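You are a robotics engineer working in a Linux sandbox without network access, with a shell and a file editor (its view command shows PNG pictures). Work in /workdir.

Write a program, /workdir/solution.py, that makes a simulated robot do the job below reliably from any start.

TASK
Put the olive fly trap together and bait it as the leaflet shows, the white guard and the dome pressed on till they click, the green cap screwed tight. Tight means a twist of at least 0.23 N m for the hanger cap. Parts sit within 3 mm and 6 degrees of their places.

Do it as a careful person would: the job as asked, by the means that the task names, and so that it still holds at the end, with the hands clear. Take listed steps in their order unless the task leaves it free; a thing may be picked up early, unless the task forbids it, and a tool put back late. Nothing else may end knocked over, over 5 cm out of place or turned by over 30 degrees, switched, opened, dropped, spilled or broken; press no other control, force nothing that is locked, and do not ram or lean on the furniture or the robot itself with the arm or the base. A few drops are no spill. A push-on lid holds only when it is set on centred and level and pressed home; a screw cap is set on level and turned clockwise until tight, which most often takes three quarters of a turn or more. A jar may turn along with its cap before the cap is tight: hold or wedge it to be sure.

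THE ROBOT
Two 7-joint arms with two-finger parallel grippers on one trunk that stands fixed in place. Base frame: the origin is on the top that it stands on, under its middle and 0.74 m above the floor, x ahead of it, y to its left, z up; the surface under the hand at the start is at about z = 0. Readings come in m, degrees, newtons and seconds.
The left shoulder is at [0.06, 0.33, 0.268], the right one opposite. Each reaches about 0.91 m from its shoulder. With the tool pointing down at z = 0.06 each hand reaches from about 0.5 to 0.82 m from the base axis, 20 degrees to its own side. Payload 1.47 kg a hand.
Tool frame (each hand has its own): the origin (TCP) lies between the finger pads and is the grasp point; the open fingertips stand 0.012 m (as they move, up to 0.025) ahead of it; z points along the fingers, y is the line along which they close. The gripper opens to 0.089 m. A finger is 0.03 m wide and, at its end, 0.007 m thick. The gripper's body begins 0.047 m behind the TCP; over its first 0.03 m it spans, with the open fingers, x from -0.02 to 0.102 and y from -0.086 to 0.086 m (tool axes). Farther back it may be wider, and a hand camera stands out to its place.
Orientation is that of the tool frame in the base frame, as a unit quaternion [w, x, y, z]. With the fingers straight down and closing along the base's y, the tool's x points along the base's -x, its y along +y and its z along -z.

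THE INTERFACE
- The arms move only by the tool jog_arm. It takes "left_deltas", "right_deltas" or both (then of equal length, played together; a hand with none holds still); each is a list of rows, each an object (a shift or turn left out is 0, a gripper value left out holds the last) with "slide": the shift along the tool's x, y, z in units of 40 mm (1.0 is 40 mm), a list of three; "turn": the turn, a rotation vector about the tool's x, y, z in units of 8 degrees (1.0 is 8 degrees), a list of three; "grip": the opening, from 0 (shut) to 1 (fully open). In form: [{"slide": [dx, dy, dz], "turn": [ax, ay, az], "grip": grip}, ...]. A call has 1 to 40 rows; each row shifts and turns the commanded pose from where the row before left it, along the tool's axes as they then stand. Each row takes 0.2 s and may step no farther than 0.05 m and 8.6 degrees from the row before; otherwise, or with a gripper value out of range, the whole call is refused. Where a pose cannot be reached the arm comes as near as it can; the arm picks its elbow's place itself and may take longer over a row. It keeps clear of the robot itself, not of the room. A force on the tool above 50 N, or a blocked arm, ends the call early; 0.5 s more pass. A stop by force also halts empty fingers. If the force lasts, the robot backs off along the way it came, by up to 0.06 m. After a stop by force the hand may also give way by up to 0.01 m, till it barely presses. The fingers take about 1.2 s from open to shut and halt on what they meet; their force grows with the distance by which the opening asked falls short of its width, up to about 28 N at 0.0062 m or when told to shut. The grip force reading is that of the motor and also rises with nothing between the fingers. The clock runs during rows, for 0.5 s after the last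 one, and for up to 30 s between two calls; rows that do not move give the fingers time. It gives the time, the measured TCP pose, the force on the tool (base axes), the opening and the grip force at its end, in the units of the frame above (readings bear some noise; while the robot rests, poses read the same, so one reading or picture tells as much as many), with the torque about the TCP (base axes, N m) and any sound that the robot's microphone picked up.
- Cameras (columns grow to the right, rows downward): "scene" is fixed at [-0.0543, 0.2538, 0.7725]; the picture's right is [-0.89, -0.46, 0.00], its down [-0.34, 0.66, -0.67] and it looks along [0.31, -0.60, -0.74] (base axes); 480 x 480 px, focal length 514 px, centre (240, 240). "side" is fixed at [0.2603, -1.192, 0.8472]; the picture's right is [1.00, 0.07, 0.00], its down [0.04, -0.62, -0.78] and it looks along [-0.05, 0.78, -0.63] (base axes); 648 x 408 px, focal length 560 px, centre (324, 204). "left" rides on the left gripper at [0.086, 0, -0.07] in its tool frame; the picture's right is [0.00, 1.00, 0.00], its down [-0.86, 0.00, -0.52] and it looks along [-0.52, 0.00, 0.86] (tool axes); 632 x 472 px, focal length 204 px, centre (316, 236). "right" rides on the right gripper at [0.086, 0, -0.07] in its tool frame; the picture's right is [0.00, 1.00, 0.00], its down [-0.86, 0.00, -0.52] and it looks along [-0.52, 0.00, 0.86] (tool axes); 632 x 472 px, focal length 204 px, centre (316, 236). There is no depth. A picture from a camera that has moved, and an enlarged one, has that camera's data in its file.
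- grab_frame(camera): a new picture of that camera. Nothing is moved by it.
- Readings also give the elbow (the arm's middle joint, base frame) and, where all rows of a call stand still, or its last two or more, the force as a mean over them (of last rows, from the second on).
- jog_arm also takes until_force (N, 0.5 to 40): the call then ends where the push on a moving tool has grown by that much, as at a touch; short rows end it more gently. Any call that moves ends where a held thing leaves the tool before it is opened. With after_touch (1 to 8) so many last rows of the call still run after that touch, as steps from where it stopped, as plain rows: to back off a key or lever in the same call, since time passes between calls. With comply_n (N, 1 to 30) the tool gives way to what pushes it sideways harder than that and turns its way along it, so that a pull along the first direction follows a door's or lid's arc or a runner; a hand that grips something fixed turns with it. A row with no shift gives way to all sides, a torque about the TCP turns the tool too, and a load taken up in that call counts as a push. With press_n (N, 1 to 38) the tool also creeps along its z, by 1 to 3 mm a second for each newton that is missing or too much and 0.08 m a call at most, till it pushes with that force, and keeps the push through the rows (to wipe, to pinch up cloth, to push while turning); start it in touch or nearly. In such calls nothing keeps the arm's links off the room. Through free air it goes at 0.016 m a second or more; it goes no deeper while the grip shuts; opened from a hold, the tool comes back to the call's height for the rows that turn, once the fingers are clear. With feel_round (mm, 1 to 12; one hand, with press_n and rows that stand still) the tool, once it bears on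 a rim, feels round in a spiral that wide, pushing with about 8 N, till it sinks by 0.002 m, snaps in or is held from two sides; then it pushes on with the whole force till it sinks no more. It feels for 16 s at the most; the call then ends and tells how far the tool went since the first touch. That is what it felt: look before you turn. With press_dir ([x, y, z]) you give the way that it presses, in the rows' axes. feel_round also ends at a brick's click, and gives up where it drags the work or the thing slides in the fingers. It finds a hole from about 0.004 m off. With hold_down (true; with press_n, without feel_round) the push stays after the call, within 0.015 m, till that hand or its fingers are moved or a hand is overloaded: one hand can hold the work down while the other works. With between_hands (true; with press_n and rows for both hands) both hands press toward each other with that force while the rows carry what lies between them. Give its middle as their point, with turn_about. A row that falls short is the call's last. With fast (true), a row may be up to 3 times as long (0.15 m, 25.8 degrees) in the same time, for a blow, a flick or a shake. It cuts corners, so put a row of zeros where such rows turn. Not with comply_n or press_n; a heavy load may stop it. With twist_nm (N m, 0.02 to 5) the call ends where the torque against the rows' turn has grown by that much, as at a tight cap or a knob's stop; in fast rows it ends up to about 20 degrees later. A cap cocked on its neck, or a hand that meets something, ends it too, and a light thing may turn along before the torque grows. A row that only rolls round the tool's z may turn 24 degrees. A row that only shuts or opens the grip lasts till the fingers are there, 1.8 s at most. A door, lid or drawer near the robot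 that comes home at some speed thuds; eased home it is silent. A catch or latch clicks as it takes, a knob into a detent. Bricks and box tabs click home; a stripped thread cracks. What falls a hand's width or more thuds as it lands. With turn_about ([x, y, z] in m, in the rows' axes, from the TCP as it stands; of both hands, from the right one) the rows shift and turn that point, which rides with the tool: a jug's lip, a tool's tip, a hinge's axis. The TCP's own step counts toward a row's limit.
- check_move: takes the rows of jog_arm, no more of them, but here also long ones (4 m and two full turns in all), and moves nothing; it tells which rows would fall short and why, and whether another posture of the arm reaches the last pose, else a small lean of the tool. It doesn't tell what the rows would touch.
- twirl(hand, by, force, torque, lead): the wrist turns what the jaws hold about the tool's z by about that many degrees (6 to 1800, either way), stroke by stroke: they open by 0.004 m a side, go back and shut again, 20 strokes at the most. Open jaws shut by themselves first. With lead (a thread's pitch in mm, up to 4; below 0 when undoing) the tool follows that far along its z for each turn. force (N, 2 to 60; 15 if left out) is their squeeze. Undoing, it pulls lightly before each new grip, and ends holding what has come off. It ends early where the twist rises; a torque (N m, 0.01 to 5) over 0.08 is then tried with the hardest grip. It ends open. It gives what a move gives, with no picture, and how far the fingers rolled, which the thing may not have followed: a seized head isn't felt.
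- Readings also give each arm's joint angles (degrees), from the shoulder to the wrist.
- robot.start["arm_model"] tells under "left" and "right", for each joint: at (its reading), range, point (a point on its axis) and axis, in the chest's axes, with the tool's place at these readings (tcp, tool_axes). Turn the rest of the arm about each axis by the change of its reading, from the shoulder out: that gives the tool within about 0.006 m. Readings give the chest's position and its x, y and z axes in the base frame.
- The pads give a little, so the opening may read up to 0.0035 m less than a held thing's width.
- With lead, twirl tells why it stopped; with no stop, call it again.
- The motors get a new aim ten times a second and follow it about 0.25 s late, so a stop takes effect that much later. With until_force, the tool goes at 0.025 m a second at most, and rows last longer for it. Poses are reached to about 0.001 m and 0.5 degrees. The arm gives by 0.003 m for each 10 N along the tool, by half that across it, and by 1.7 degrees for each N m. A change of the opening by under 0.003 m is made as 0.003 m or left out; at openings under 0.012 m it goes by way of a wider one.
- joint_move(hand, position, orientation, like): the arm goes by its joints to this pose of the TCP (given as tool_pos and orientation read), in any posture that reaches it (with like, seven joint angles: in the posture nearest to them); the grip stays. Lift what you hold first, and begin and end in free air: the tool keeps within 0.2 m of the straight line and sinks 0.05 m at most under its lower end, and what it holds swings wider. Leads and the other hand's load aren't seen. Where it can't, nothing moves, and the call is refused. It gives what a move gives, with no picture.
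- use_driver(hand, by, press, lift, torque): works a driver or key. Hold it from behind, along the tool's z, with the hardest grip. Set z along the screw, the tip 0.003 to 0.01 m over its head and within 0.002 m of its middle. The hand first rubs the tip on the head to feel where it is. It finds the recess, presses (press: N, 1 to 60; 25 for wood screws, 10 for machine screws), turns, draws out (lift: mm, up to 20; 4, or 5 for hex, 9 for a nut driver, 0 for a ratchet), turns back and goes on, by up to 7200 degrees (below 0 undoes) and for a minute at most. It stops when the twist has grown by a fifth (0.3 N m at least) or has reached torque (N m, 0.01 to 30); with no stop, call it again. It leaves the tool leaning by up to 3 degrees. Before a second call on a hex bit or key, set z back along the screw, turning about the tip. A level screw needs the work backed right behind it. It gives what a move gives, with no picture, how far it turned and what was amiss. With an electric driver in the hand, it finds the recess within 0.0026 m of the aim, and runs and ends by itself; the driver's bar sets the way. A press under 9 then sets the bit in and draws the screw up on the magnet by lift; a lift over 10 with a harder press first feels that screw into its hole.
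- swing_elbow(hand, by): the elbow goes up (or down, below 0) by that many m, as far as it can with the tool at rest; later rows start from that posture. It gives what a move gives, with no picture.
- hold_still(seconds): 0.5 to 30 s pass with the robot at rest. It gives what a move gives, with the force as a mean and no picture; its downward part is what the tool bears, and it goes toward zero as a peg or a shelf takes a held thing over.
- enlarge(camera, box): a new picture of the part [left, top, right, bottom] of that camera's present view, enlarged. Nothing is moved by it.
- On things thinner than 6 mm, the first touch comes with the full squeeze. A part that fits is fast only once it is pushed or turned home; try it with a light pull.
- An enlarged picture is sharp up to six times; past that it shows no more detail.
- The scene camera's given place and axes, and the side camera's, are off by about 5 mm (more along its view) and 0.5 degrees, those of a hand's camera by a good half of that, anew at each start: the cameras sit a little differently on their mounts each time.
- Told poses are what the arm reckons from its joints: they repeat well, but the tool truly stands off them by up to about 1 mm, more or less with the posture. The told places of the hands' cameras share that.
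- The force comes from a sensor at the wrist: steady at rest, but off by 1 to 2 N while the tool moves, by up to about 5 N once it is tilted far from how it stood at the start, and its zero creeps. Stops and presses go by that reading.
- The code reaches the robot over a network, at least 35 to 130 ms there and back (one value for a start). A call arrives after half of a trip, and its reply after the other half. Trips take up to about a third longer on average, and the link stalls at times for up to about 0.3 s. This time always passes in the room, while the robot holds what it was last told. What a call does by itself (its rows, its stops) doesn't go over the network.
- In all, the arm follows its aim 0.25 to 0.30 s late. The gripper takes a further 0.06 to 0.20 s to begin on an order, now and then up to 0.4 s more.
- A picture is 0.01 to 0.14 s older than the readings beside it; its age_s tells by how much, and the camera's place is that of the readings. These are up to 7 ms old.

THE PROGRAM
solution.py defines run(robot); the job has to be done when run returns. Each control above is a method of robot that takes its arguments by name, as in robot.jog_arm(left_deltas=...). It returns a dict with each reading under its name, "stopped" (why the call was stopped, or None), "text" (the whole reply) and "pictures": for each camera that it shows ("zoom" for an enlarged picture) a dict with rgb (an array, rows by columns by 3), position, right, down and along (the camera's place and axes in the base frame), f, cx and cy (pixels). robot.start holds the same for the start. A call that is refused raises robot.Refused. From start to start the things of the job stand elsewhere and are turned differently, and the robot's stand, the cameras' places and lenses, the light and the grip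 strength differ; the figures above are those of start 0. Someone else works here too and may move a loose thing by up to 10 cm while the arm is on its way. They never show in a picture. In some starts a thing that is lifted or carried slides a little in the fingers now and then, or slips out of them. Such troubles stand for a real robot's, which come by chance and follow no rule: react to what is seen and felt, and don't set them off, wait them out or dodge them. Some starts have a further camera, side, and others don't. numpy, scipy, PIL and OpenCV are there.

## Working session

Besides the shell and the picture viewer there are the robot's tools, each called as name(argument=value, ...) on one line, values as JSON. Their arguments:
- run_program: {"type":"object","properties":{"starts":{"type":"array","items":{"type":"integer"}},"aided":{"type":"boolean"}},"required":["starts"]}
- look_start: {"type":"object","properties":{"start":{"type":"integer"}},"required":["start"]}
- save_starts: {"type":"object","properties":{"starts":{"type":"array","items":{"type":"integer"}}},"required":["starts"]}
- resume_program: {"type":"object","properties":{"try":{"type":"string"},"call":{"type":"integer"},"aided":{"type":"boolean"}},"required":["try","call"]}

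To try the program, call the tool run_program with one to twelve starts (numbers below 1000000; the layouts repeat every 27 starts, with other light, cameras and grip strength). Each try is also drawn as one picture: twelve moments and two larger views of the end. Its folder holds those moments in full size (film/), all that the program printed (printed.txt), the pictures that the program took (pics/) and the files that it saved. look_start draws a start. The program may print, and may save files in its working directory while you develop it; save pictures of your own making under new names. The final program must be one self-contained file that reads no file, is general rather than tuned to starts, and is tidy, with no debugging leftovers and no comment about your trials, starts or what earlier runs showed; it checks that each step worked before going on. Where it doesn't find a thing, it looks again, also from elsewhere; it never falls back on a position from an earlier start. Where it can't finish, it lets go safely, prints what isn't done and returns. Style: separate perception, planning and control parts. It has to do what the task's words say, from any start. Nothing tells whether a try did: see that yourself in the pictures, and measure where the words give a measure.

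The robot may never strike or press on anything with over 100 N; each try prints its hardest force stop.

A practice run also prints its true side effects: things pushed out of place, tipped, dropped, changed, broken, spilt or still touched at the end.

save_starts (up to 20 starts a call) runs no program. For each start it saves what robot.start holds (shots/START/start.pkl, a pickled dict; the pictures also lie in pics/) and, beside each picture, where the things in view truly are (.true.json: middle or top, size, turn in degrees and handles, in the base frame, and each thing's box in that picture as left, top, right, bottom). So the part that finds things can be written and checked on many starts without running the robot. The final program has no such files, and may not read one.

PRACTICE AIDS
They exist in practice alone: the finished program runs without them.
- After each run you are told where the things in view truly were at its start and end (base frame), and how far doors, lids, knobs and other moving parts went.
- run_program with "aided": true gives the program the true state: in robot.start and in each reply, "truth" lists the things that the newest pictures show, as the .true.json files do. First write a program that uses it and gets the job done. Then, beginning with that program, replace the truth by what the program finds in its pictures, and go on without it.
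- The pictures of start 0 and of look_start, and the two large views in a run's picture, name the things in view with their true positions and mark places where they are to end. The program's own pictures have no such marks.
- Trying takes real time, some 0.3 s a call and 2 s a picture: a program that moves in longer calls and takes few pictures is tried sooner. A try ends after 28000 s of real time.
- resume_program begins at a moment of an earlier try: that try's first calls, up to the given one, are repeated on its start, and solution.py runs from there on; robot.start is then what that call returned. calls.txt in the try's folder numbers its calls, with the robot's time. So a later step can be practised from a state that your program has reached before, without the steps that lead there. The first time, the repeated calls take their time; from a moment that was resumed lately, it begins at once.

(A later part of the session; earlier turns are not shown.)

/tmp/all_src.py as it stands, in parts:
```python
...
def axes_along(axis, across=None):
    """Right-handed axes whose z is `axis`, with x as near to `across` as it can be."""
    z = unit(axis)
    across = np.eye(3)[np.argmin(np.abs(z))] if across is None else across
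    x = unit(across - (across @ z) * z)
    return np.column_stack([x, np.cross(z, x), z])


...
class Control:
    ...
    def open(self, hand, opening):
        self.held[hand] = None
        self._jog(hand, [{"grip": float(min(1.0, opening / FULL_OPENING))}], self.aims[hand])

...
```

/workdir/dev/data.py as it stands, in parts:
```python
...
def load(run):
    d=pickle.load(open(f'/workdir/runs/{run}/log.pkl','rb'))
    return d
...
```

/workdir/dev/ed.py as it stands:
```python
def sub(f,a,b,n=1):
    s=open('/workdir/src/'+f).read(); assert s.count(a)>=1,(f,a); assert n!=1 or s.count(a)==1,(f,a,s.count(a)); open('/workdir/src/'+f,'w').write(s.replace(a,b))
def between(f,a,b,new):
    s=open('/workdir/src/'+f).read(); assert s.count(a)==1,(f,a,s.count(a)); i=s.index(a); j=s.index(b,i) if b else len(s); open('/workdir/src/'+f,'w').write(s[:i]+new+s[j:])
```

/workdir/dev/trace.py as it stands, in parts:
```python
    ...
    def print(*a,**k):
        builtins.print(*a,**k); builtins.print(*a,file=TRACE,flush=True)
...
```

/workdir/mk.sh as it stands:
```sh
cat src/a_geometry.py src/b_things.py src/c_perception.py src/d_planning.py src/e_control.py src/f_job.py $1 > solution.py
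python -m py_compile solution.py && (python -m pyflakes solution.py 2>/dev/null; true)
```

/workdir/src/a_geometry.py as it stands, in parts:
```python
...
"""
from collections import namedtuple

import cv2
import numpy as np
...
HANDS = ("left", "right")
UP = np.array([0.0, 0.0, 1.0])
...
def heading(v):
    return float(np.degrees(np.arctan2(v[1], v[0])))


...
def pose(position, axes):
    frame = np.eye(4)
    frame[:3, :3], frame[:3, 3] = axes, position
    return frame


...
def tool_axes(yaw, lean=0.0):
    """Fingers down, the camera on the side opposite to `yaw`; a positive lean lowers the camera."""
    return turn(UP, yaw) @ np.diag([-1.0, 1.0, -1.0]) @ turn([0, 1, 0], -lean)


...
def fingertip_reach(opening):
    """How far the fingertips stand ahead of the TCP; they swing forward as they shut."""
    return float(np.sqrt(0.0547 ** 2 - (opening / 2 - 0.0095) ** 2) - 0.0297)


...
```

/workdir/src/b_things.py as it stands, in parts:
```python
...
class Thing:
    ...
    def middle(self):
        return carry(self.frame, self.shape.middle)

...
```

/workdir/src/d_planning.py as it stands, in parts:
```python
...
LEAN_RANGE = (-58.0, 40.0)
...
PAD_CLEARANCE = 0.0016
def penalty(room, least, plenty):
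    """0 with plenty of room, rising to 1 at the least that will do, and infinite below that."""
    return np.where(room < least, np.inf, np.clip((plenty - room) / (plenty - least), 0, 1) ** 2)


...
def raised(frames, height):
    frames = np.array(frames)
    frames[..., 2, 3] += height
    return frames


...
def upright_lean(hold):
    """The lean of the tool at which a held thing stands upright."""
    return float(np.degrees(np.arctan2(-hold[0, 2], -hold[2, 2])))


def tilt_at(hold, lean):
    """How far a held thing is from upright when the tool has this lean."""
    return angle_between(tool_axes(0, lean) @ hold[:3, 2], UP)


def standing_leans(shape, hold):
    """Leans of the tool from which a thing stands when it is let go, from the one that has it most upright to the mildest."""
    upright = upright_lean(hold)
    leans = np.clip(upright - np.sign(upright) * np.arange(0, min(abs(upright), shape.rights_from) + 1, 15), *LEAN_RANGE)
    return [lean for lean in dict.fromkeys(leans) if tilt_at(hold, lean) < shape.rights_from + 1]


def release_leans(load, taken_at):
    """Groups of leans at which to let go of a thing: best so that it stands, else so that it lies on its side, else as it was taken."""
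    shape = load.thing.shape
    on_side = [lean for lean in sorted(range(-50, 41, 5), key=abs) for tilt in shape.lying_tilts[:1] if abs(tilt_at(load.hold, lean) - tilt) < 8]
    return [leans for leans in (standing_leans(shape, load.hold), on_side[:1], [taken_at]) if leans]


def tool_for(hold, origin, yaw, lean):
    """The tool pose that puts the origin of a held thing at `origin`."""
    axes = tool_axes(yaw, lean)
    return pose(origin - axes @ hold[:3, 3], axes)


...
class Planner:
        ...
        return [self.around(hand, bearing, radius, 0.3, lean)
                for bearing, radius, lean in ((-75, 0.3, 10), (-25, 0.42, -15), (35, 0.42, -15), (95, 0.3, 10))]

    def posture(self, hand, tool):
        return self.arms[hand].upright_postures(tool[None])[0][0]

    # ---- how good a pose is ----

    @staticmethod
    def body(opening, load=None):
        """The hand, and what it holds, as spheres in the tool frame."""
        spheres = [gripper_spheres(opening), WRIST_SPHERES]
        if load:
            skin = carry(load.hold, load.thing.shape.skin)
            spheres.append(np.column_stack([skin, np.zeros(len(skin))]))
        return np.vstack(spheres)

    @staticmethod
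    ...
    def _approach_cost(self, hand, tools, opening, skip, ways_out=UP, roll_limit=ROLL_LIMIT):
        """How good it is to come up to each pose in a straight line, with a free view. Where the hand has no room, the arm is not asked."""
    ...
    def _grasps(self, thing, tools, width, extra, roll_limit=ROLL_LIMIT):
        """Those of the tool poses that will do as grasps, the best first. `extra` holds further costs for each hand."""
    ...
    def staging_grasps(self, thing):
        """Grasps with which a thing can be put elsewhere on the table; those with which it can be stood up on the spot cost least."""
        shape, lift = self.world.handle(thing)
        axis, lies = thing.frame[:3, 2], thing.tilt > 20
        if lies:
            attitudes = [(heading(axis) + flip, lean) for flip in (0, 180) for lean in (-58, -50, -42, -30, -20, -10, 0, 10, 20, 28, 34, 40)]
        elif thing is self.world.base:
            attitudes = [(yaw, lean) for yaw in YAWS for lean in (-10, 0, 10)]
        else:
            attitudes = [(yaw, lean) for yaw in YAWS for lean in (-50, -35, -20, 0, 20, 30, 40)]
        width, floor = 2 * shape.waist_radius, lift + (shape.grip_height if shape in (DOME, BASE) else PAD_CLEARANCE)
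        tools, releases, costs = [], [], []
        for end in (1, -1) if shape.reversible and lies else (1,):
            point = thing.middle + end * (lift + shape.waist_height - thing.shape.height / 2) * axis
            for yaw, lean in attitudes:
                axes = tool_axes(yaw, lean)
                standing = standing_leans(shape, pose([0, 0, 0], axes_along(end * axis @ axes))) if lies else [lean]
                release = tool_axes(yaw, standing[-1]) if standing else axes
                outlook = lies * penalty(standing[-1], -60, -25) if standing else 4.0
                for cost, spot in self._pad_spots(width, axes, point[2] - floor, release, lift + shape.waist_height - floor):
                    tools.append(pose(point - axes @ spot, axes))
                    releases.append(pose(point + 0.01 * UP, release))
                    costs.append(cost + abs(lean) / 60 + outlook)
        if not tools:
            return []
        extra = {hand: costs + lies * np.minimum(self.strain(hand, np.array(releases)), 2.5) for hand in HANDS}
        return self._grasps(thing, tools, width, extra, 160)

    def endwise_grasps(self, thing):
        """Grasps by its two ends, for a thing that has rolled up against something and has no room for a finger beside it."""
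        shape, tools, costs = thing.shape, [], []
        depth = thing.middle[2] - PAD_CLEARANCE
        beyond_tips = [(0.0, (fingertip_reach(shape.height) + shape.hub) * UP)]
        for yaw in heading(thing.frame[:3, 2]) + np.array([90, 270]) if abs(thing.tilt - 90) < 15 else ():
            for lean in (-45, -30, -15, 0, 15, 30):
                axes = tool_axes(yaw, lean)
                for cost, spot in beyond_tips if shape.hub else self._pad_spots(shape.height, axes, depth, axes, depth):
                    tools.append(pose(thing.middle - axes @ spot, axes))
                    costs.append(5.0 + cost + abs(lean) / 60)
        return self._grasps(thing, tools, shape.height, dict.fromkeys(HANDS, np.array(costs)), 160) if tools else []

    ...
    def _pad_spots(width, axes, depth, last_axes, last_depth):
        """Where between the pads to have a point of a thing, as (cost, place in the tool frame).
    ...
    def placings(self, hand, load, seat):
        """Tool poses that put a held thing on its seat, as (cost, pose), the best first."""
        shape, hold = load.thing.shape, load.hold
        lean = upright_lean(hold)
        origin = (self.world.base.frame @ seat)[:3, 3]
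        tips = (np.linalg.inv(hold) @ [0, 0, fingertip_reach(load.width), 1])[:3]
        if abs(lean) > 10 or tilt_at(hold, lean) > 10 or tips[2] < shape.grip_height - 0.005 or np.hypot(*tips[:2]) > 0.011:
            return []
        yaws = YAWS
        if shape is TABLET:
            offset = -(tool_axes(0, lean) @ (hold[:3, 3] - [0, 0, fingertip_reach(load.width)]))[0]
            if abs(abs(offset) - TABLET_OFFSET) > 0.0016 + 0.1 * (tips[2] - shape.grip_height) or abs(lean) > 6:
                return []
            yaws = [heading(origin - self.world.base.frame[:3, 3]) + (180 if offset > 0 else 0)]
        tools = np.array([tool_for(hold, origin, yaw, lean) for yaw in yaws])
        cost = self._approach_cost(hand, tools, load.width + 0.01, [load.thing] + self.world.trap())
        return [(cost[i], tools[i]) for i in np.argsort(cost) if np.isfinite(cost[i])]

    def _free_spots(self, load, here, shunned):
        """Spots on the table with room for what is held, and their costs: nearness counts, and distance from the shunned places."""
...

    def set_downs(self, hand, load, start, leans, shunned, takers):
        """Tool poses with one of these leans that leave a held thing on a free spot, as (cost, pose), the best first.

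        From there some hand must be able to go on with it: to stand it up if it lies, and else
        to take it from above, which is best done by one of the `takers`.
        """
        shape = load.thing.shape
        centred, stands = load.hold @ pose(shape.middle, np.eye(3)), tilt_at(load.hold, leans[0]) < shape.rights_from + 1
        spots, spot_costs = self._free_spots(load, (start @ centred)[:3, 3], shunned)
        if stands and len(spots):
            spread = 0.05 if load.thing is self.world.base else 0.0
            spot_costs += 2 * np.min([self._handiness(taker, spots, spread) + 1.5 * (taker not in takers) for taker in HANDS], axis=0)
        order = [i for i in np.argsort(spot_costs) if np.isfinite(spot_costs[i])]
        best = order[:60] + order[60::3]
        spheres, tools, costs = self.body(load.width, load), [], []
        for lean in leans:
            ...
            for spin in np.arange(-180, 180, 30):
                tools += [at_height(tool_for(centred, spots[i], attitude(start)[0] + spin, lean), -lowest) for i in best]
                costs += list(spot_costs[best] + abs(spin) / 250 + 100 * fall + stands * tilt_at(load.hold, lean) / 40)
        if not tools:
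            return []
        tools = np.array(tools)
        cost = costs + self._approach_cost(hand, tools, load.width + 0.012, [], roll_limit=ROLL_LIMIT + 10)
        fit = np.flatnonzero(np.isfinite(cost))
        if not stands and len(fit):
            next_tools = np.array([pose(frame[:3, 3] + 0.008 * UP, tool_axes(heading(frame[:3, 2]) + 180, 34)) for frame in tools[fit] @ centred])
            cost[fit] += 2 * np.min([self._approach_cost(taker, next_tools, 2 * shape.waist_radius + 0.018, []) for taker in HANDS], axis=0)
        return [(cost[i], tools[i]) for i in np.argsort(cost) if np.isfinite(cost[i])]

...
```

```bash
cd /workdir && python - <<'E'
exec(open('dev/ed.py').read())
P='d_planning.py'
between(P,'        shape, tools, costs = thing.shape, [], []\n        depth','    @staticmethod\n    def _pad_spots','''        if abs(thing.tilt - 90) > 15:
            return []
        shape, depth, tools, costs = thing.shape, thing.middle[2] - PAD_CLEARANCE, [], []
        beyond_tips = [(0.0, (fingertip_reach(shape.height) + shape.hub) * UP)]
        for flip, skew, lean in product((90, 270), (0, -12, 12), (-45, -30, -22, -15, 0, 15, 30)):
            axes = tool_axes(heading(thing.frame[:3, 2]) + flip + skew, lean)
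            for cost, spot in beyond_tips if shape.hub else self._pad_spots(shape.height, axes, depth, axes, depth):
                tools.append(pose(thing.middle - axes @ spot, axes))
                costs.append(5.0 + cost + abs(lean) / 60 + abs(skew) / 12)
        return self._grasps(thing, tools, shape.height, dict.fromkeys(HANDS, np.array(costs)), 168)

''')
sub('a_geometry.py','from collections import namedtuple\n','from collections import namedtuple\nfrom itertools import product\n')
E
export OMP_NUM_THREADS=1 OPENBLAS_NUM_THREADS=1; python s4.py 6 70 back; python s4.py 6 112 any
```

```text
70 of 70 [ 0  0  0 70]
111 of 112 [ 0 17 43 33  8  4  3  3]
9 start9 (61,148) dy 418 b157 t130 6s: r cap(61,148 t130) l-10 c5.8 ->l-10 t130 | l cap(220,-30 t130) l10 c4.2 ->l10 t130 | l cap(220,-150 t130) l0 c4.2 ->l35 t95 | r cap(250,-150 t90) l-20 c1.7 ->l40 t30 | l cap(256,-188 t0) l0 c0.3
10 start10 (137,556) dy 456 b298 t130 13s: l cap(137,556 t130) l20 c4.3 ->l20 t130 | l cap(250,550 t130) l28 c4.5 ->l28 t130 | l cap(340,520 t130) l34 c4.6 ->l34 t130 | l cap(340,430 t130) l40 c4.7 ->l40 t130 | r cap(370,340 t130) l-20 c4.4 ->l15 t95 | r cap(370,250 t90) l-42 c1.5 ->l40 t8 | r cap(372,249 t0) l0 c0.0
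11 start11 (260,-501) dy -371 b217 t130 8s: r cap(260,-501 t130) l28 c4.5 ->l28 t130 | r cap(220,-580 t130) l34 c4.6 ->l34 t130 | r cap(100,-580 t130) l40 c4.7 ->l40 t130 | r cap(160,-520 t130) l34 c4.9 ->l0 t96 | r cap(190,-580 t90) l-20 c1.7 ->l40 t30 | r cap(228,-574 t0) l0 c0.5
25 start11 (50,-469) dy -339 b78 t130 6s: r cap(50,-469 t130) l34 c4.9 ->l34 t130 | r cap(130,-580 t130) l28 c4.5 ->l28 t130 | r cap(220,-580 t130) l20 c4.4 ->l-15 t95 | r cap(220,-580 t90) l-20 c1.8 ->l40 t30 | r cap(210,-583 t0) l0 c0.5
45 start3 (222,105) dy 95 b242 t130 6s: l base(286,42 t0) l0 c0.1 ->l0 t0 | r cap(222,105 t130) l10 c4.2 ->l10 t130 | l cap(250,10 t130) l20 c4.3 ->l-15 t95 | l cap(250,10 t90) l-20 c2.1 ->l40 t30 | r cap(315,169 t0) l0 c0.0
56 start0 (149,-176) dy 44 b218 t130 23s: l base(275,-156 t0) l0 c0.2 ->l0 t0 | r cap(149,-176 t130) l28 c4.5 ->l28 t130 | r cap(220,-70 t130) l20 c4.3 ->l20 t130 | r cap(280,20 t130) l10 c4.2 ->l10 t130 | r cap(250,110 t130) l0 c4.3 ->l35 t95 | l cap(250,110 t90) l-20 c1.5 ->l40 t30 | r cap(288,176 t0) l0 c0.3
63 start7 (122,-580) dy -300 b132 t130 11s: r cap(122,-580 t130) l20 c4.3 ->l20 t130 | r cap(100,-700 t130) l28 c4.5 ->l28 t130 | r cap(220,-700 t130) l10 c4.5 ->l10 t130 | r cap(310,-730 t130) l0 c4.4 ->l35 t95 | r cap(310,-730 t90) l-20 c0.9 ->l40 t30 | r cap(320,-728 t0) l0 c0.4
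67 start11 (103,-216) dy -86 b185 t130 15s: !no hand can take it where it is | !no hand can take it where it is
76 start6 (180,-262) dy -422 b202 t130 9s: r cap(180,-262 t130) l40 c5.0 ->l40 t130 | l cap(190,-140 t130) l10 c4.2 ->l10 t130 | l cap(250,-50 t130) l20 c4.3 ->l20 t130 | l cap(280,-140 t130) l0 c4.2 ->l35 t95 | r cap(280,-140 t90) l-20 c1.4 ->l40 t30 | l cap(288,-176 t0) l0 c0.3
97 start13 (232,-36) dy 174 b187 t130 10s: r cap(232,-36 t130) l20 c4.3 ->l20 t130 | l cap(310,-120 t130) l10 c4.2 ->l10 t130 | r cap(370,-30 t130) l10 c4.2 ->l10 t130 | r cap(310,30 t130) l10 c4.4 ->l10 t130 | l cap(190,60 t130) l20 c4.5 ->l-15 t95 | l cap(220,30 t90) l-20 c2.5 ->l40 t30 | l cap(374,-111 t0) l0 c0.0
110 start12 (265,530) dy 430 b257 t130 6s: l cap(265,530 t130) l20 c4.3 ->l20 t130 | l cap(340,460 t130) l28 c4.5 ->l28 t130 | r cap(340,370 t130) l-20 c4.3 ->l15 t95 | r cap(190,40 t90) l-30 c2.6 ->l40 t20 | l cap(278,-163 t0) l0 c0.0
```

```bash
cd /workdir && python - <<'E'
exec(open('dev/ed.py').read())
P='d_planning.py'; J='f_job.py'
between(P,'def standing_leans(','def tool_for(','''def stands_up(shape, hold, lean):
    return tilt_at(hold, lean) < shape.rights_from + 1


def release_leans(shape, hold, taken_at):
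    """Groups of leans at which to let go of a thing: best so that it stands, else so that it lies on its side, else as it was taken.

    The mildest lean of a group comes last.
    """
    upright = upright_lean(hold)
    leans = np.clip(upright - np.sign(upright) * np.arange(0, min(abs(upright), shape.rights_from) + 1, 15), *LEAN_RANGE)
    standing = [lean for lean in dict.fromkeys(leans) if stands_up(shape, hold, lean)]
    on_side = [lean for lean in sorted(range(-50, 41, 5), key=abs) for tilt in shape.lying_tilts[:1] if abs(tilt_at(hold, lean) - tilt) < 8]
    return [leans for leans in (standing, on_side[:1], [taken_at]) if leans]


''')
between(P,'                standing = standing_leans(','                for cost, spot in self._pad_spots(width','''                hold = pose([0, 0, 0], axes_along(end * axis @ axes))
                last = release_leans(shape, hold, lean)[0][-1] if lies else lean
                outlook = lies * penalty(last, -60, -25) if stands_up(shape, hold, last) else max(4.0, tilt_at(hold, last) / 12 - 4)
                release = tool_axes(yaw, last)
''')
sub(P,'tilt_at(load.hold, leans[0]) < shape.rights_from + 1','stands_up(shape, load.hold, leans[0])')
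sub(J,'release_leans(load, taken_at)','release_leans(load.thing.shape, load.hold, taken_at)')
E
export OMP_NUM_THREADS=1 OPENBLAS_NUM_THREADS=1; timeout 560 python s4.py 6 112 any
```

```text
111 of 112 [ 0 17 43 42  8  1]
56 start0 (149,-176) dy 44 b218 t130 19s: l base(275,-156 t0) l0 c0.2 ->l0 t0 | r cap(149,-176 t130) l28 c7.3 ->l28 t130 | l cap(220,-70 t130) l0 c4.2 ->l35 t95 | l cap(220,-70 t90) l-20 c1.1 ->l40 t30 | r cap(230,-69 t0) l0 c0.4
67 start11 (103,-216) dy -86 b185 t130 16s: !no hand can take it where it is | !no hand can take it where it is
```

```bash
cd /workdir && export OMP_NUM_THREADS=1 OPENBLAS_NUM_THREADS=1; for a in "0 42 any" "0 28 back" "4 42 any" "4 28 back" "5 42 any" "5 28 back"; do echo "== $a"; python s4.py $a | cut -c1-330; done > /tmp/s4.out 2>&1; cat /tmp/s4.out
```

```text
== 0 42 any
40 of 42 [ 0 10 24  6]
16 start2 (69,234) dy 354 b289 t0 3s: !no hand can take it where it is | !no hand can take it where it is
31 start3 (78,413) dy 403 b242 t0 3s: !no hand can take it where it is | !no hand can take it where it is
== 0 28 back
13 of 28 [ 0  0  0 11  2]
2 start2 (473,-358) dy -238 b61 t90 0s: !no hand can take it where it is | !no hand can take it where it is
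3 start3 (471,-404) dy -414 b83 t90 0s: !no hand can take it where it is | !no hand can take it where it is
5 start5 (462,315) dy 305 b95 t90 11s: !no hand can take it where it is | !no hand can take it where it is
9 start9 (413,100) dy 370 b98 t90 0s: !no hand can take it where it is | !no hand can take it where it is
10 start10 (473,556) dy 456 b273 t90 0s: !no hand can take it where it is | !no hand can take it where it is
11 start11 (411,-501) dy -371 b264 t90 1s: !no hand can take it where it is | !no hand can take it where it is
12 start12 (473,547) dy 447 b109 t90 0s: !no hand can take it where it is | !no hand can take it where it is
14 start0 (465,111) dy 331 b55 t90 0s: !no hand can take it where it is | !no hand can take it where it is
17 start3 (470,355) dy 345 b75 t90 0s: !no hand can take it where it is | !no hand can take it where it is
18 start4 (458,-331) dy -101 b257 t90 3s: l dome(316,-280 t0) l0 c0.1 ->l0 t0 | !no hand can take it where it is | !no hand can take it where it is
20 start6 (439,121) dy -39 b95 t90 0s: !no hand can take it where it is | !no hand can take it where it is
22 start8 (491,-414) dy -134 b263 t90 3s: r cap(436,-444 t90) l-30 c3.3 ->l40 t20 | !no hand can take it where it is | !no hand can take it where it is
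23 start9 (393,-76) dy 194 b62 t90 0s: !no hand can take it where it is | !no hand can take it where it is
25 start11 (415,-469) dy -339 b63 t90 2s: r dome(281,-415 t0) l0 c0.2 ->l0 t0 | !no hand can take it where it is | !no hand can take it where it is
27 start13 (509,-12) dy 198 b257 t90 0s: !no hand can take it where it is | !no hand can take it where it is
== 4 42 any
42 of 42 [ 0 11 19 12]
== 4 28 back
25 of 28 [ 0  0  0 23  1  0  1]
2 start2 (465,-358) dy -238 b61 t82 0s: !no hand can take it where it is | !no hand can take it where it is
12 start12 (465,547) dy 447 b109 t82 0s: !no hand can take it where it is | !no hand can take it where it is
17 start3 (462,355) dy 345 b75 t82 0s: !no hand can take it where it is | !no hand can take it where it is
22 start8 (486,-414) dy -134 b263 t82 14s: r cage(486,-414 t82) l0 c11.7 END ->l0 t90 | r cage(310,-520 t82) l28 c3.7 ->l20 t74 | r cage(220,-490 t82) l40 c3.4 ->l35 t77 | r cage(130,-520 t82) l34 c3.5 ->l30 t78 | r cage(100,-610 t82) l-30 c2.9 ->l40 t12 | r cage(96,-728 t0) l0 c0.4
== 5 42 any
42 of 42 [ 0 10 20  7  2  2  0  1]
8 start8 (214,90) dy 370 b158 t90 17s: r lure(214,90 t90) l28 c5.3 ->l25 t87 | r lure(250,20 t90) l-42 c3.3 ->l-35 t83 | r lure(400,-10 t90) l-42 c3.2 ->l-35 t83 | r lure(430,-40 t90) l-50 c3.4 ->l40 t0 | l lure(430,-40 t0) l0 c0.0
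18 start4 (351,-331) dy -101 b101 t90 12s: r lure(351,-331 t90) l40 c4.6 ->l35 t85 | r lure(280,-380 t90) l34 c4.8 ->l30 t86 | r lure(250,-470 t90) l28 c4.7 ->l25 t87 | r lure(250,-590 t90) l-50 c3.8 ->l40 t0 | r lure(280,-680 t0) l0 c0.1
36 start8 (217,-599) dy -319 b322 t90 23s: r lure(217,-599 t90) l40 c4.6 ->l35 t85 | r lure(130,-580 t90) l34 c4.7 ->l30 t86 | r lure(130,-490 t90) l28 c4.8 ->l25 t87 | r lure(220,-430 t90) l40 c4.8 ->l35 t85 | r lure(250,-340 t90) l34 c5.0 ->l30 t86 | l lure(250,-250 t90) l-58 c5.7 ->l32 t0 | l lure(280,-220 t0) l0 c0.0
== 5 28 back
9 of 28 [0 0 0 5 3 1]
0 start0 (469,-83) dy 137 b91 t90 0s: !no hand can take it where it is | !no hand can take it where it is
3 start3 (473,-404) dy -414 b83 t90 0s: !no hand can take it where it is | !no hand can take it where it is
4 start4 (470,213) dy 443 b278 t90 0s: !no hand can take it where it is | !no hand can take it where it is
5 start5 (464,315) dy 305 b95 t90 0s: !no hand can take it where it is | !no hand can take it where it is
6 start6 (445,198) dy 38 b268 t90 0s: !no hand can take it where it is | !no hand can take it where it is
7 start7 (443,-155) dy 125 b259 t90 9s: l lure(443,-155 t90) l0 c9.8 END ->l0 t90 | r lure(340,-220 t90) l40 c4.6 ->l35 t85 | r lure(280,-160 t90) l34 c4.7 ->l30 t86 | r lure(310,-40 t90) l-50 c3.6 ->l40 t0 | r lure(340,-130 t0) l0 c0.2
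8 start8 (485,-453) dy -173 b86 t90 3s: r cap(436,-444 t90) l-30 c3.1 ->l40 t20 | !no hand can take it where it is | !no hand can take it where it is
9 start9 (415,100) dy 370 b98 t90 0s: !no hand can take it where it is | !no hand can take it where it is
10 start10 (475,556) dy 456 b273 t90 0s: !no hand can take it where it is | !no hand can take it where it is
11 start11 (413,-501) dy -371 b264 t90 0s: !no hand can take it where it is | !no hand can take it where it is
12 start12 (458,-169) dy -269 b74 t90 0s: !no hand can take it where it is | !no hand can take it where it is
13 start13 (464,155) dy 365 b91 t90 4s: l base(310,180 t0) l0 c0.1 ->l0 t0 | r base(340,240 t0) l0 c0.1 ->l0 t0 | !no hand can take it where it is | !no hand can take it where it is
15 start1 (463,363) dy 193 b79 t90 2s: l base(357,279 t0) l0 c0.1 ->l0 t0 | !no hand can take it where it is | !no hand can take it where it is
17 start3 (472,355) dy 345 b75 t90 0s: !no hand can take it where it is | !no hand can take it where it is
18 start4 (460,-331) dy -101 b257 t90 0s: !no hand can take it where it is | !no hand can take it where it is
20 start6 (440,121) dy -39 b95 t90 0s: !no hand can take it where it is | !no hand can take it where it is
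22 start8 (493,-414) dy -134 b263 t90 3s: r cap(436,-444 t90) l-30 c3.0 ->l40 t20 | !no hand can take it where it is | !no hand can take it where it is
25 start11 (422,-628) dy -498 b103 t90 0s: !no hand can take it where it is | !no hand can take it where it is
26 start12 (466,413) dy 313 b89 t90 0s: !no hand can take it where it is | !no hand can take it where it is
27 start13 (511,-12) dy 198 b257 t90 0s: !no hand can take it where it is | !no hand can take it where it is
```

```bash
cd /workdir && python - <<'E'
exec(open('dev/ed.py').read())
P='d_planning.py'; J='f_job.py'
sub(P,'(-58, -50, -42, -30, -20, -10, 0, 10, 20, 28, 34, 40)','(-58, -52, -45, -38, -30, -20, -10, 0, 10, 20, 28, 34, 40)')
sub(P,'tilt_at(hold, lean) < shape.rights_from + 1','tilt_at(hold, lean) < shape.rights_from + 1.5')
between(P,'        if not stands and len(fit):','        return [(cost[i], tools[i]) for i in np.argsort(cost) if np.isfinite(cost[i])]\n\n    def viewpoints','''        if not stands and len(fit):
            cost[fit] += 2 * self._righting_cost(shape, tools[fit] @ centred)
''')
sub(P,'''    def set_downs(self''','''    def _righting_cost(self, shape, frames):
        """How hard it would be to take a part that lies with its middle in each of these frames so that it can be stood up."""
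        lean = LEAN_RANGE[1] - (90 - shape.rights_from)
        tools = np.array([pose(frame[:3, 3], tool_axes(heading(frame[:3, 2]), lean)) for frame in frames])
        tools = raised(tools, np.maximum(0.03 - tools[:, 2, 3], 0.008))
        return np.min([self._approach_cost(hand, tools, 2 * shape.waist_radius + 0.018, []) for hand in HANDS], axis=0)

    def set_downs(self''')
E
export OMP_NUM_THREADS=1 OPENBLAS_NUM_THREADS=1; for a in "5 42 any" "6 56 any" "4 28 back"; do echo "== $a"; python s4.py $a | cut -c1-330; done
```

```text
== 5 42 any
42 of 42 [ 0 10 21  9  2]
== 6 56 any
56 of 56 [ 0  9 21 21  5]
== 4 28 back
24 of 28 [ 0  0  0 24]
2 start2 (465,-358) dy -238 b61 t82 0s: !no hand can take it where it is | !no hand can take it where it is
12 start12 (465,547) dy 447 b109 t82 0s: !no hand can take it where it is | !no hand can take it where it is
17 start3 (462,355) dy 345 b75 t82 0s: !no hand can take it where it is | !no hand can take it where it is
27 start13 (504,-12) dy 198 b257 t82 9s: l cage(504,-12 t82) l-45 c12.3 END | !there is no spot to put it down on | !there is no spot to put it down on
```

```bash
cd /workdir && sh mk.sh dev/trace.py && rm -rf src_028 && cp -r src src_028
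```

```text
(no output)
```

run_program(starts=[2,4,5,6,8,9,12,13])

```text
start 2: the program ran to its end; ended at 472 s after 352 calls; force stops 0; side effects: none; picture: runs/028_start2/film.png
truly, at the start (base frame, m): fly trap base middle [0.213, -0.051, 0.021], turned 149.0 degrees; bait tablet middle [0.056, -0.231, 0.01], turned -179.0 degrees; bait tablet middle [0.441, 0.184, 0.01], turned -138.0 degrees; lure cage middle [0.292, 0.18, 0.024], turned -49.0 degrees; scent lure middle [0.385, -0.045, 0.026], turned 142.0 degrees; bee guard middle [0.344, 0.048, 0.007], turned 87.0 degrees; trap dome middle [0.278, -0.249, 0.054], turned -74.0 degrees; hanger cap middle [0.234, -0.416, 0.025], turned -145.0 degrees; fly trap leaflet middle [0.564, -0.119, 0.133], turned -90.0 degrees
truly, at the end (base frame, m): fly trap base middle [0.222, -0.061, 0.021], turned 93.0 degrees; bait tablet middle [0.22, -0.02, 0.014], turned 154.0 degrees; bait tablet middle [0.224, -0.101, 0.014], turned 147.0 degrees; lure cage middle [0.221, -0.061, 0.128], turned 133.0 degrees; scent lure middle [0.221, -0.062, 0.134], turned 52.0 degrees; bee guard middle [0.222, -0.061, 0.04], turned -15.0 degrees; trap dome middle [0.222, -0.061, 0.084], turned 149.0 degrees; hanger cap middle [0.222, -0.061, 0.159], turned -121.0 degrees
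dome: it slipped out of the fingers
The cap took a twist of 0.34 N m.
The trap is put together and baited.
real 665 cpu 49 pictures 63

start 4: the program ran to its end; ended at 528 s after 430 calls; force stops 0; side effects: none; picture: runs/028_start4/film.png
truly, at the start (base frame, m): fly trap base middle [0.226, -0.081, 0.021], turned 178.0 degrees; bait tablet middle [0.388, -0.102, 0.01], turned 7.0 degrees; bait tablet middle [0.205, 0.099, 0.01], turned -21.0 degrees; lure cage middle [0.149, -0.272, 0.024], turned 3.0 degrees; scent lure middle [0.116, -0.001, 0.026], turned 35.0 degrees; bee guard middle [0.319, 0.046, 0.007], turned 92.0 degrees; trap dome middle [0.317, -0.281, 0.054], turned -80.0 degrees; hanger cap middle [0.367, -0.486, 0.025], turned -163.0 degrees; fly trap leaflet middle [0.556, -0.213, 0.133], turned -83.0 degrees; left harvest box middle [0.59, 0.24, 0.038], turned -92.0 degrees
truly, at the end (base frame, m): fly trap base middle [0.23, -0.09, 0.021], turned 87.0 degrees; bait tablet middle [0.228, -0.13, 0.014], turned -169.0 degrees; bait tablet middle [0.231, -0.049, 0.014], turned 102.0 degrees; lure cage middle [0.229, -0.09, 0.128], turned -63.0 degrees; scent lure middle [0.231, -0.09, 0.134], turned -59.0 degrees; bee guard middle [0.23, -0.09, 0.04], turned -60.0 degrees; trap dome middle [0.23, -0.09, 0.084], turned 103.0 degrees; hanger cap middle [0.23, -0.09, 0.159], turned -10.0 degrees; filter head middle [0.32, 0.803, 0.015], turned 0.0 degrees; drain plate middle [0.15, 0.889, 0.006], turned 0.0 degrees; feed plate middle [0.33, 0.889, 0.006], turned 0.0 degrees
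tablet: it slipped out of the fingers
dome: it slipped out of the fingers
dome: it is not where it was
dome: it slipped out of the fingers
hanger cap: it slipped out of the fingers
backing off: the arm stopped in row 3 (right hand): the held thing left the tool; the commanded pose is now the measured one
The cap took a twist of 0.36 N m.
The trap is put together and baited.
real 741 cpu 55 pictures 81

start 5: the program ran to its end; ended at 450 s after 341 calls; force stops 0; side effects: none; picture: runs/028_start5/film.png
truly, at the start (base frame, m): fly trap base middle [0.189, 0.013, 0.021], turned 173.0 degrees; bait tablet middle [0.179, 0.145, 0.01], turned 30.0 degrees; bait tablet middle [0.419, 0.224, 0.01], turned -7.0 degrees; lure cage middle [0.229, 0.317, 0.024], turned 8.0 degrees; scent lure middle [0.308, 0.187, 0.026], turned -68.0 degrees; bee guard middle [0.381, 0.064, 0.007], turned 107.0 degrees; trap dome middle [0.295, -0.208, 0.054], turned 154.0 degrees; hanger cap middle [0.258, -0.379, 0.025], turned -148.0 degrees; fly trap leaflet middle [0.598, -0.001, 0.133], turned -94.0 degrees; left harvest box middle [0.59, 0.44, 0.038], turned -92.0 degrees
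truly, at the end (base frame, m): fly trap base middle [0.196, 0.003, 0.021], turned 45.0 degrees; bait tablet middle [0.225, 0.032, 0.014], turned -119.0 degrees; bait tablet middle [0.169, -0.026, 0.014], turned 127.0 degrees; lure cage middle [0.197, 0.002, 0.128], turned -120.0 degrees; scent lure middle [0.198, 0.003, 0.134], turned -156.0 degrees; bee guard middle [0.196, 0.003, 0.04], turned -21.0 degrees; trap dome middle [0.196, 0.003, 0.084], turned 55.0 degrees; hanger cap middle [0.196, 0.003, 0.159], turned 75.0 degrees
The cap took a twist of 0.38 N m.
The trap is put together and baited.
real 661 cpu 49 pictures 63

start 6: the program ran to its end; ended at 690 s after 488 calls; force stops 0; side effects: none; picture: runs/028_start6/film.png
truly, at the start (base frame, m): fly trap base middle [0.22, 0.171, 0.021], turned 89.0 degrees; bait tablet middle [0.108, 0.147, 0.01], turned 102.0 degrees; bait tablet middle [0.272, 0.363, 0.01], turned -136.0 degrees; lure cage middle [0.104, 0.2, 0.024], turned -43.0 degrees; scent lure middle [0.052, 0.198, 0.026], turned 141.0 degrees; bee guard middle [0.208, 0.373, 0.007], turned 72.0 degrees; trap dome middle [0.158, -0.024, 0.054], turned -10.0 degrees; hanger cap middle [0.169, -0.184, 0.025], turned -5.0 degrees; fly trap leaflet middle [0.545, 0.144, 0.133], turned -94.0 degrees; left harvest box middle [0.54, 0.59, 0.038], turned -92.0 degrees
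truly, at the end (base frame, m): fly trap base middle [0.23, 0.194, 0.021], turned 2.0 degrees; bait tablet middle [0.189, 0.192, 0.014], turned 104.0 degrees; bait tablet middle [0.27, 0.196, 0.014], turned 68.0 degrees; lure cage middle [0.229, 0.194, 0.128], turned 104.0 degrees; scent lure middle [0.229, 0.194, 0.134], turned 34.0 degrees; bee guard middle [0.23, 0.194, 0.04], turned 74.0 degrees; trap dome middle [0.23, 0.194, 0.084], turned 172.0 degrees; hanger cap middle [0.23, 0.194, 0.159], turned 39.0 degrees
tablet: it slipped out of the fingers
lure cage: it slipped out of the fingers
hanger cap: it slipped out of the fingers
The cap took a twist of 0.35 N m.
The trap is put together and baited.
real 939 cpu 78 pictures 82

start 8: the program ran to its end; ended at 472 s after 342 calls; force stops 0; side effects: none; picture: runs/028_start8/film.png
truly, at the start (base frame, m): fly trap base middle [0.262, -0.257, 0.021], turned -92.0 degrees; bait tablet middle [0.225, -0.142, 0.01], turned 160.0 degrees; bait tablet middle [0.208, -0.06, 0.01], turned 101.0 degrees; lure cage middle [0.388, -0.165, 0.024], turned 156.0 degrees; scent lure middle [0.458, -0.109, 0.026], turned -51.0 degrees; bee guard middle [0.114, -0.229, 0.007], turned -130.0 degrees; trap dome middle [0.241, -0.438, 0.054], turned 86.0 degrees; hanger cap middle [0.428, -0.436, 0.025], turned 132.0 degrees; fly trap leaflet middle [0.597, -0.274, 0.133], turned -90.0 degrees; left harvest box middle [0.59, 0.19, 0.038], turned -92.0 degrees; right harvest box middle [0.59, -0.69, 0.038], turned -88.0 degrees
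truly, at the end (base frame, m): fly trap base middle [0.325, 0.173, 0.021], turned -132.0 degrees; bait tablet middle [0.352, 0.203, 0.014], turned 105.0 degrees; bait tablet middle [0.298, 0.143, 0.014], turned 88.0 degrees; lure cage middle [0.326, 0.172, 0.128], turned 145.0 degrees; scent lure middle [0.327, 0.173, 0.134], turned -67.0 degrees; bee guard middle [0.325, 0.173, 0.04], turned -124.0 degrees; trap dome middle [0.325, 0.173, 0.084], turned 122.0 degrees; hanger cap middle [0.325, 0.173, 0.159], turned -53.0 degrees; filter head middle [0.32, 0.753, 0.015], turned 0.0 degrees; drain plate middle [0.15, 0.839, 0.006], turned 0.0 degrees; feed plate middle [0.33, 0.839, 0.006], turned 0.0 degrees
The cap took a twist of 0.36 N m.
The trap is put together and baited.
real 660 cpu 46 pictures 61

start 9: the program ran to its end; ended at 476 s after 326 calls; force stops 0; side effects: none; picture: runs/028_start9/film.png
truly, at the start (base frame, m): fly trap base middle [0.302, -0.26, 0.021], turned 179.0 degrees; bait tablet middle [0.129, -0.133, 0.01], turned -98.0 degrees; bait tablet middle [0.14, -0.22, 0.01], turned -49.0 degrees; lure cage middle [0.283, -0.096, 0.024], turned -121.0 degrees; scent lure middle [0.254, -0.169, 0.026], turned 94.0 degrees; bee guard middle [0.2, -0.079, 0.007], turned -66.0 degrees; trap dome middle [0.261, -0.426, 0.054], turned -4.0 degrees; hanger cap middle [0.202, -0.624, 0.025], turned 16.0 degrees; fly trap leaflet middle [0.524, -0.256, 0.133], turned -84.0 degrees; right harvest box middle [0.54, -0.69, 0.038], turned -88.0 degrees; left harvest box middle [0.54, 0.19, 0.038], turned -92.0 degrees
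truly, at the end (base frame, m): fly trap base middle [0.255, 0.156, 0.021], turned 152.0 degrees; bait tablet middle [0.29, 0.137, 0.014], turned 9.0 degrees; bait tablet middle [0.219, 0.175, 0.014], turned -107.0 degrees; lure cage middle [0.254, 0.156, 0.128], turned 171.0 degrees; scent lure middle [0.253, 0.156, 0.134], turned 25.0 degrees; bee guard middle [0.255, 0.156, 0.04], turned -63.0 degrees; trap dome middle [0.255, 0.156, 0.084], turned 104.0 degrees; hanger cap middle [0.255, 0.156, 0.159], turned -33.0 degrees; filter head middle [0.27, 0.753, 0.015], turned 0.0 degrees; feed plate middle [0.28, 0.839, 0.006], turned 0.0 degrees
The cap took a twist of 0.43 N m.
The trap is put together and baited.
real 648 cpu 47 pictures 59

start 12: the program ran to its end; ended at 437 s after 334 calls; force stops 0; side effects: none; picture: runs/028_start12/film.png
truly, at the start (base frame, m): fly trap base middle [0.272, 0.183, 0.021], turned -87.0 degrees; bait tablet middle [0.222, 0.355, 0.01], turned -116.0 degrees; bait tablet middle [0.415, 0.128, 0.01], turned -156.0 degrees; lure cage middle [0.38, 0.277, 0.024], turned 7.0 degrees; scent lure middle [0.367, 0.35, 0.026], turned 84.0 degrees; bee guard middle [0.162, 0.192, 0.007], turned 117.0 degrees; trap dome middle [0.174, -0.043, 0.054], turned 140.0 degrees; hanger cap middle [0.18, -0.205, 0.025], turned 178.0 degrees; fly trap leaflet middle [0.548, 0.104, 0.133], turned -88.0 degrees; left harvest box middle [0.59, 0.54, 0.038], turned -92.0 degrees
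truly, at the end (base frame, m): fly trap base middle [0.284, 0.183, 0.021], turned -112.0 degrees; bait tablet middle [0.269, 0.145, 0.014], turned -77.0 degrees; bait tablet middle [0.298, 0.22, 0.014], turned 107.0 degrees; lure cage middle [0.283, 0.183, 0.128], turned -13.0 degrees; scent lure middle [0.284, 0.184, 0.134], turned 84.0 degrees; bee guard middle [0.284, 0.183, 0.04], turned 47.0 degrees; trap dome middle [0.284, 0.183, 0.084], turned 128.0 degrees; hanger cap middle [0.284, 0.183, 0.159], turned 39.0 degrees
The cap took a twist of 0.36 N m.
The trap is put together and baited.
real 640 cpu 52 pictures 62

start 13: the program ran to its end; ended at 480 s after 352 calls; force stops 0; side effects: none; picture: runs/028_start13/film.png
truly, at the start (base frame, m): fly trap base middle [0.234, -0.216, 0.021], turned -147.0 degrees; bait tablet middle [0.197, -0.049, 0.01], turned -108.0 degrees; bait tablet middle [0.323, -0.338, 0.01], turned 170.0 degrees; lure cage middle [0.376, -0.135, 0.024], turned 165.0 degrees; scent lure middle [0.29, -0.099, 0.026], turned -32.0 degrees; bee guard middle [0.279, 0.036, 0.007], turned 17.0 degrees; trap dome middle [0.164, -0.469, 0.054], turned -177.0 degrees; hanger cap middle [0.293, -0.415, 0.025], turned -85.0 degrees; fly trap leaflet middle [0.59, -0.217, 0.133], turned -96.0 degrees; right harvest box middle [0.59, -0.64, 0.038], turned -88.0 degrees; left harvest box middle [0.59, 0.24, 0.038], turned -92.0 degrees
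truly, at the end (base frame, m): fly trap base middle [0.326, 0.179, 0.021], turned 155.0 degrees; bait tablet middle [0.362, 0.163, 0.014], turned -132.0 degrees; bait tablet middle [0.289, 0.195, 0.014], turned 99.0 degrees; lure cage middle [0.326, 0.178, 0.128], turned 135.0 degrees; scent lure middle [0.326, 0.177, 0.134], turned -148.0 degrees; bee guard middle [0.326, 0.179, 0.04], turned -161.0 degrees; trap dome middle [0.326, 0.179, 0.084], turned 124.0 degrees; hanger cap middle [0.326, 0.179, 0.159], turned 46.0 degrees; filter head middle [0.32, 0.803, 0.015], turned 0.0 degrees; feed plate middle [0.33, 0.889, 0.006], turned 0.0 degrees
tablet: it is not where it was
bee guard: it is not where it was
The cap took a twist of 0.39 N m.
The trap is put together and baited.
real 682 cpu 47 pictures 66
```

View /workdir/runs/028_start8/film.png

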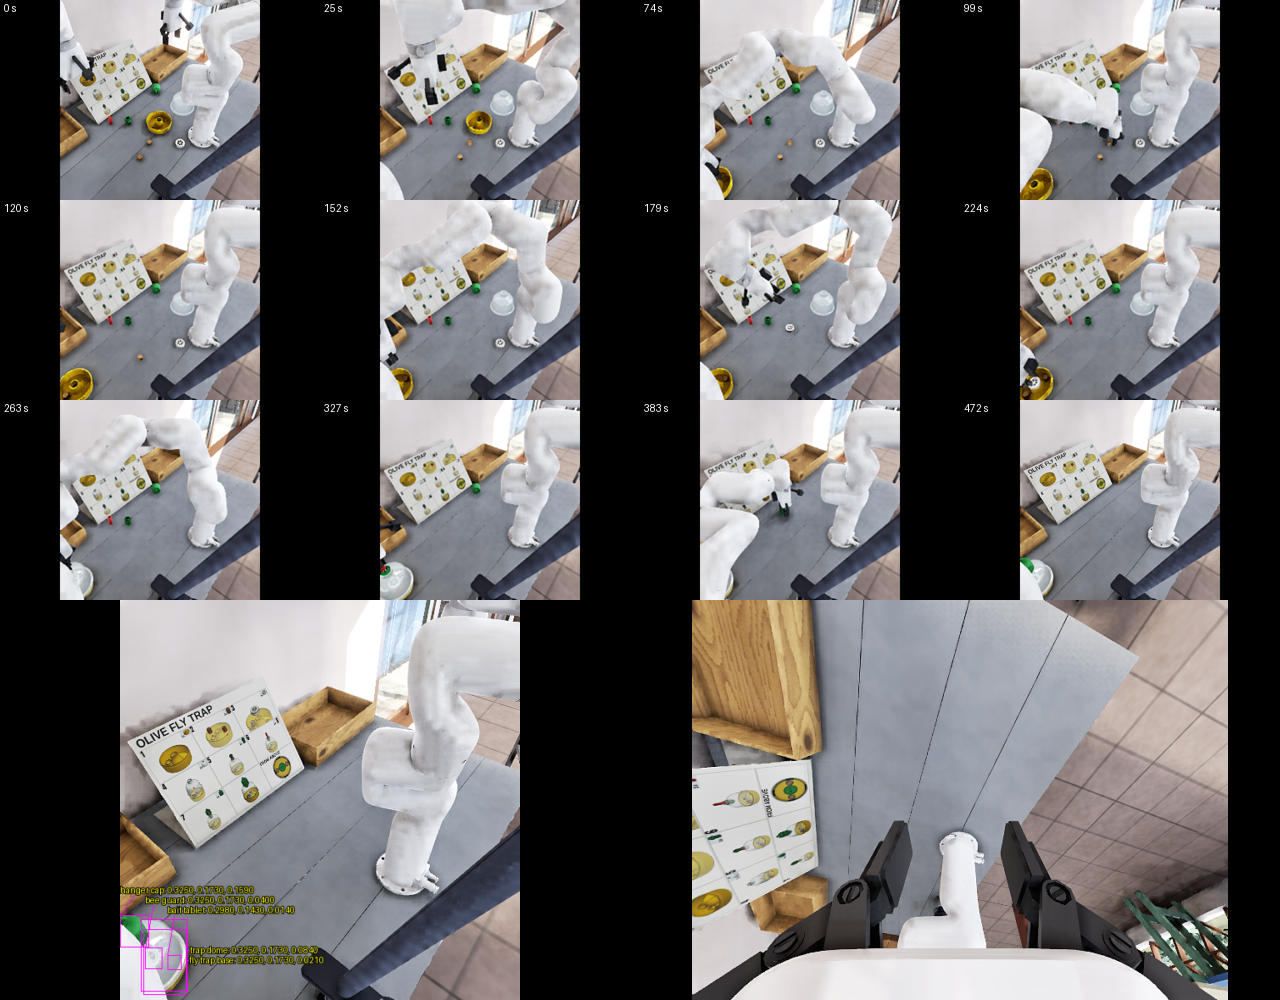

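```bash
cd /workdir && cat > s5.py <<'E'
import sys,glob,re
for f in sorted(glob.glob(f'runs/{sys.argv[1]}*/trace.txt'),key=lambda f:int(re.search(r'start(\d+)',f)[1])):
    L=open(f).read().split('\n'); print('==',f.split('/')[1],end=' ')
    q3=[abs(float(m[1])) for l in L if (m:=re.search(r'q3 (-?\d+)',l))][8:]; q6=[float(m[1]) for l in L if (m:=re.search(r'q6 (-?\d+)',l))]
    print('max q3 %.0f min q6 %.0f'%(max(q3),min(q6)),'CANNOT',sum('CANNOT' in l for l in L),'picks',sum('shut<pick' in l for l in L),'nudges',sum(re.search(r' [lr] insert<bring',l) is not None for l in L),'presses',sum('press_till_click' in l for l in L),'regrips',sum('shut<grip_cap' in l for l in L))
    for l in L:
        if 'CHANGED' in l or 'LOST' in l or 'BUG' in l or ('-> False' in l and 'sits' in l) or (l and l[0]!=' ' and not l.startswith(('The','real'))): print('   ',re.sub(' +',' ',l)[:150])
        elif '-> True' in l and 'sits' not in l: print('   ',re.sub(' +',' ',l)[:150])
E
python s5.py 028
```

```text
== 028_start2 max q3 54 min q6 25 CANNOT 0 picks 11 nudges 0 presses 3 regrips 5
    dome: it slipped out of the fingers
     #30 glance -> True dome at [280.0, -211.0, 54.0] tilt 0 h 0
     #41 hold lure cage -> CHANGED [-1.0, -0.0, 1.9] lean -0 
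== 028_start4 max q3 89 min q6 -18 CANNOT 0 picks 13 nudges 1 presses 2 regrips 5
     #10 watch base -> True base [-1.2, -1.9, 0.0] turn 35
    tablet: it slipped out of the fingers
     #17 glance -> True tablet at [204.0, 14.0, 10.0] tilt 0 h 0
    dome: it slipped out of the fingers
     #36 glance -> True dome at [311.0, -255.0, 54.0] tilt 0 h 0
     #39 watch dome -> True dome [-57.7, -57.2, 0.0] turn 0
    dome: it is not where it was
    dome: it slipped out of the fingers
     #43 glance -> True dome at [254.0, -263.0, 54.0] tilt 0 h 0
    hanger cap: it slipped out of the fingers
    backing off: the arm stopped in row 3 (right hand): the held thing left the tool; the commanded pose is now the measured one
     #69 glance -> True hanger cap at [402.0, -413.0, 25.0] tilt 90 h -165
     #74 hold hanger cap -> CHANGED [0.1, -0.0, 3.0] lean 0 
== 028_start5 max q3 42 min q6 27 CANNOT 0 picks 10 nudges 2 presses 3 regrips 5
     #39 hold lure cage -> CHANGED [-1.0, 0.0, 2.1] lean -0 
== 028_start6 max q3 34 min q6 20 CANNOT 0 picks 15 nudges 1 presses 3 regrips 8
    tablet: it slipped out of the fingers
     #9 glance -> True tablet at [327.0, 302.0, 10.0] tilt 0 h 0
     #36 hold bee guard -> CHANGED [0.8, -0.0, -1.4] lean -0 
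    lure cage: it slipped out of the fingers
     #47 glance -> True lure cage at [326.0, 52.0, 16.0] tilt 82 h 87
     #52 hold lure cage -> CHANGED [-0.7, 0.0, 2.6] lean -0 
     #56 hold lure cage -> CHANGED [-1.0, -0.0, 1.9] lean -0 
     #65 hold scent lure -> CHANGED [0.1, -0.0, 2.0] lean -0 
    hanger cap: it slipped out of the fingers
     #74 glance -> True hanger cap at [283.0, 28.0, 20.0] tilt 0 h 0
== 028_start8 max q3 45 min q6 15 CANNOT 0 picks 10 nudges 1 presses 3 regrips 5
== 028_start9 max q3 79 min q6 24 CANNOT 0 picks 10 nudges 0 presses 3 regrips 5
     #52 hold hanger cap -> CHANGED [-1.4, -0.0, 1.0] lean -0 
== 028_start12 max q3 31 min q6 30 CANNOT 0 picks 11 nudges 0 presses 2 regrips 5
     #40 hold lure cage -> CHANGED [-1.1, -0.0, 2.0] lean -0 
     #55 hold hanger cap -> CHANGED [-1.5, 0.0, 1.1] lean -0 
== 028_start13 max q3 104 min q6 24 CANNOT 0 picks 10 nudges 1 presses 3 regrips 5
     #7 watch base -> True base [-3.1, 0.1, -0.0] turn 23
    tablet: it is not where it was
     #25 watch bee guard -> True bee guard [-48.9, 9.3, 0.0] turn 0
    bee guard: it is not where it was
     #57 hold hanger cap -> CHANGED [-4.3, 0.0, 3.8] lean 0 
```

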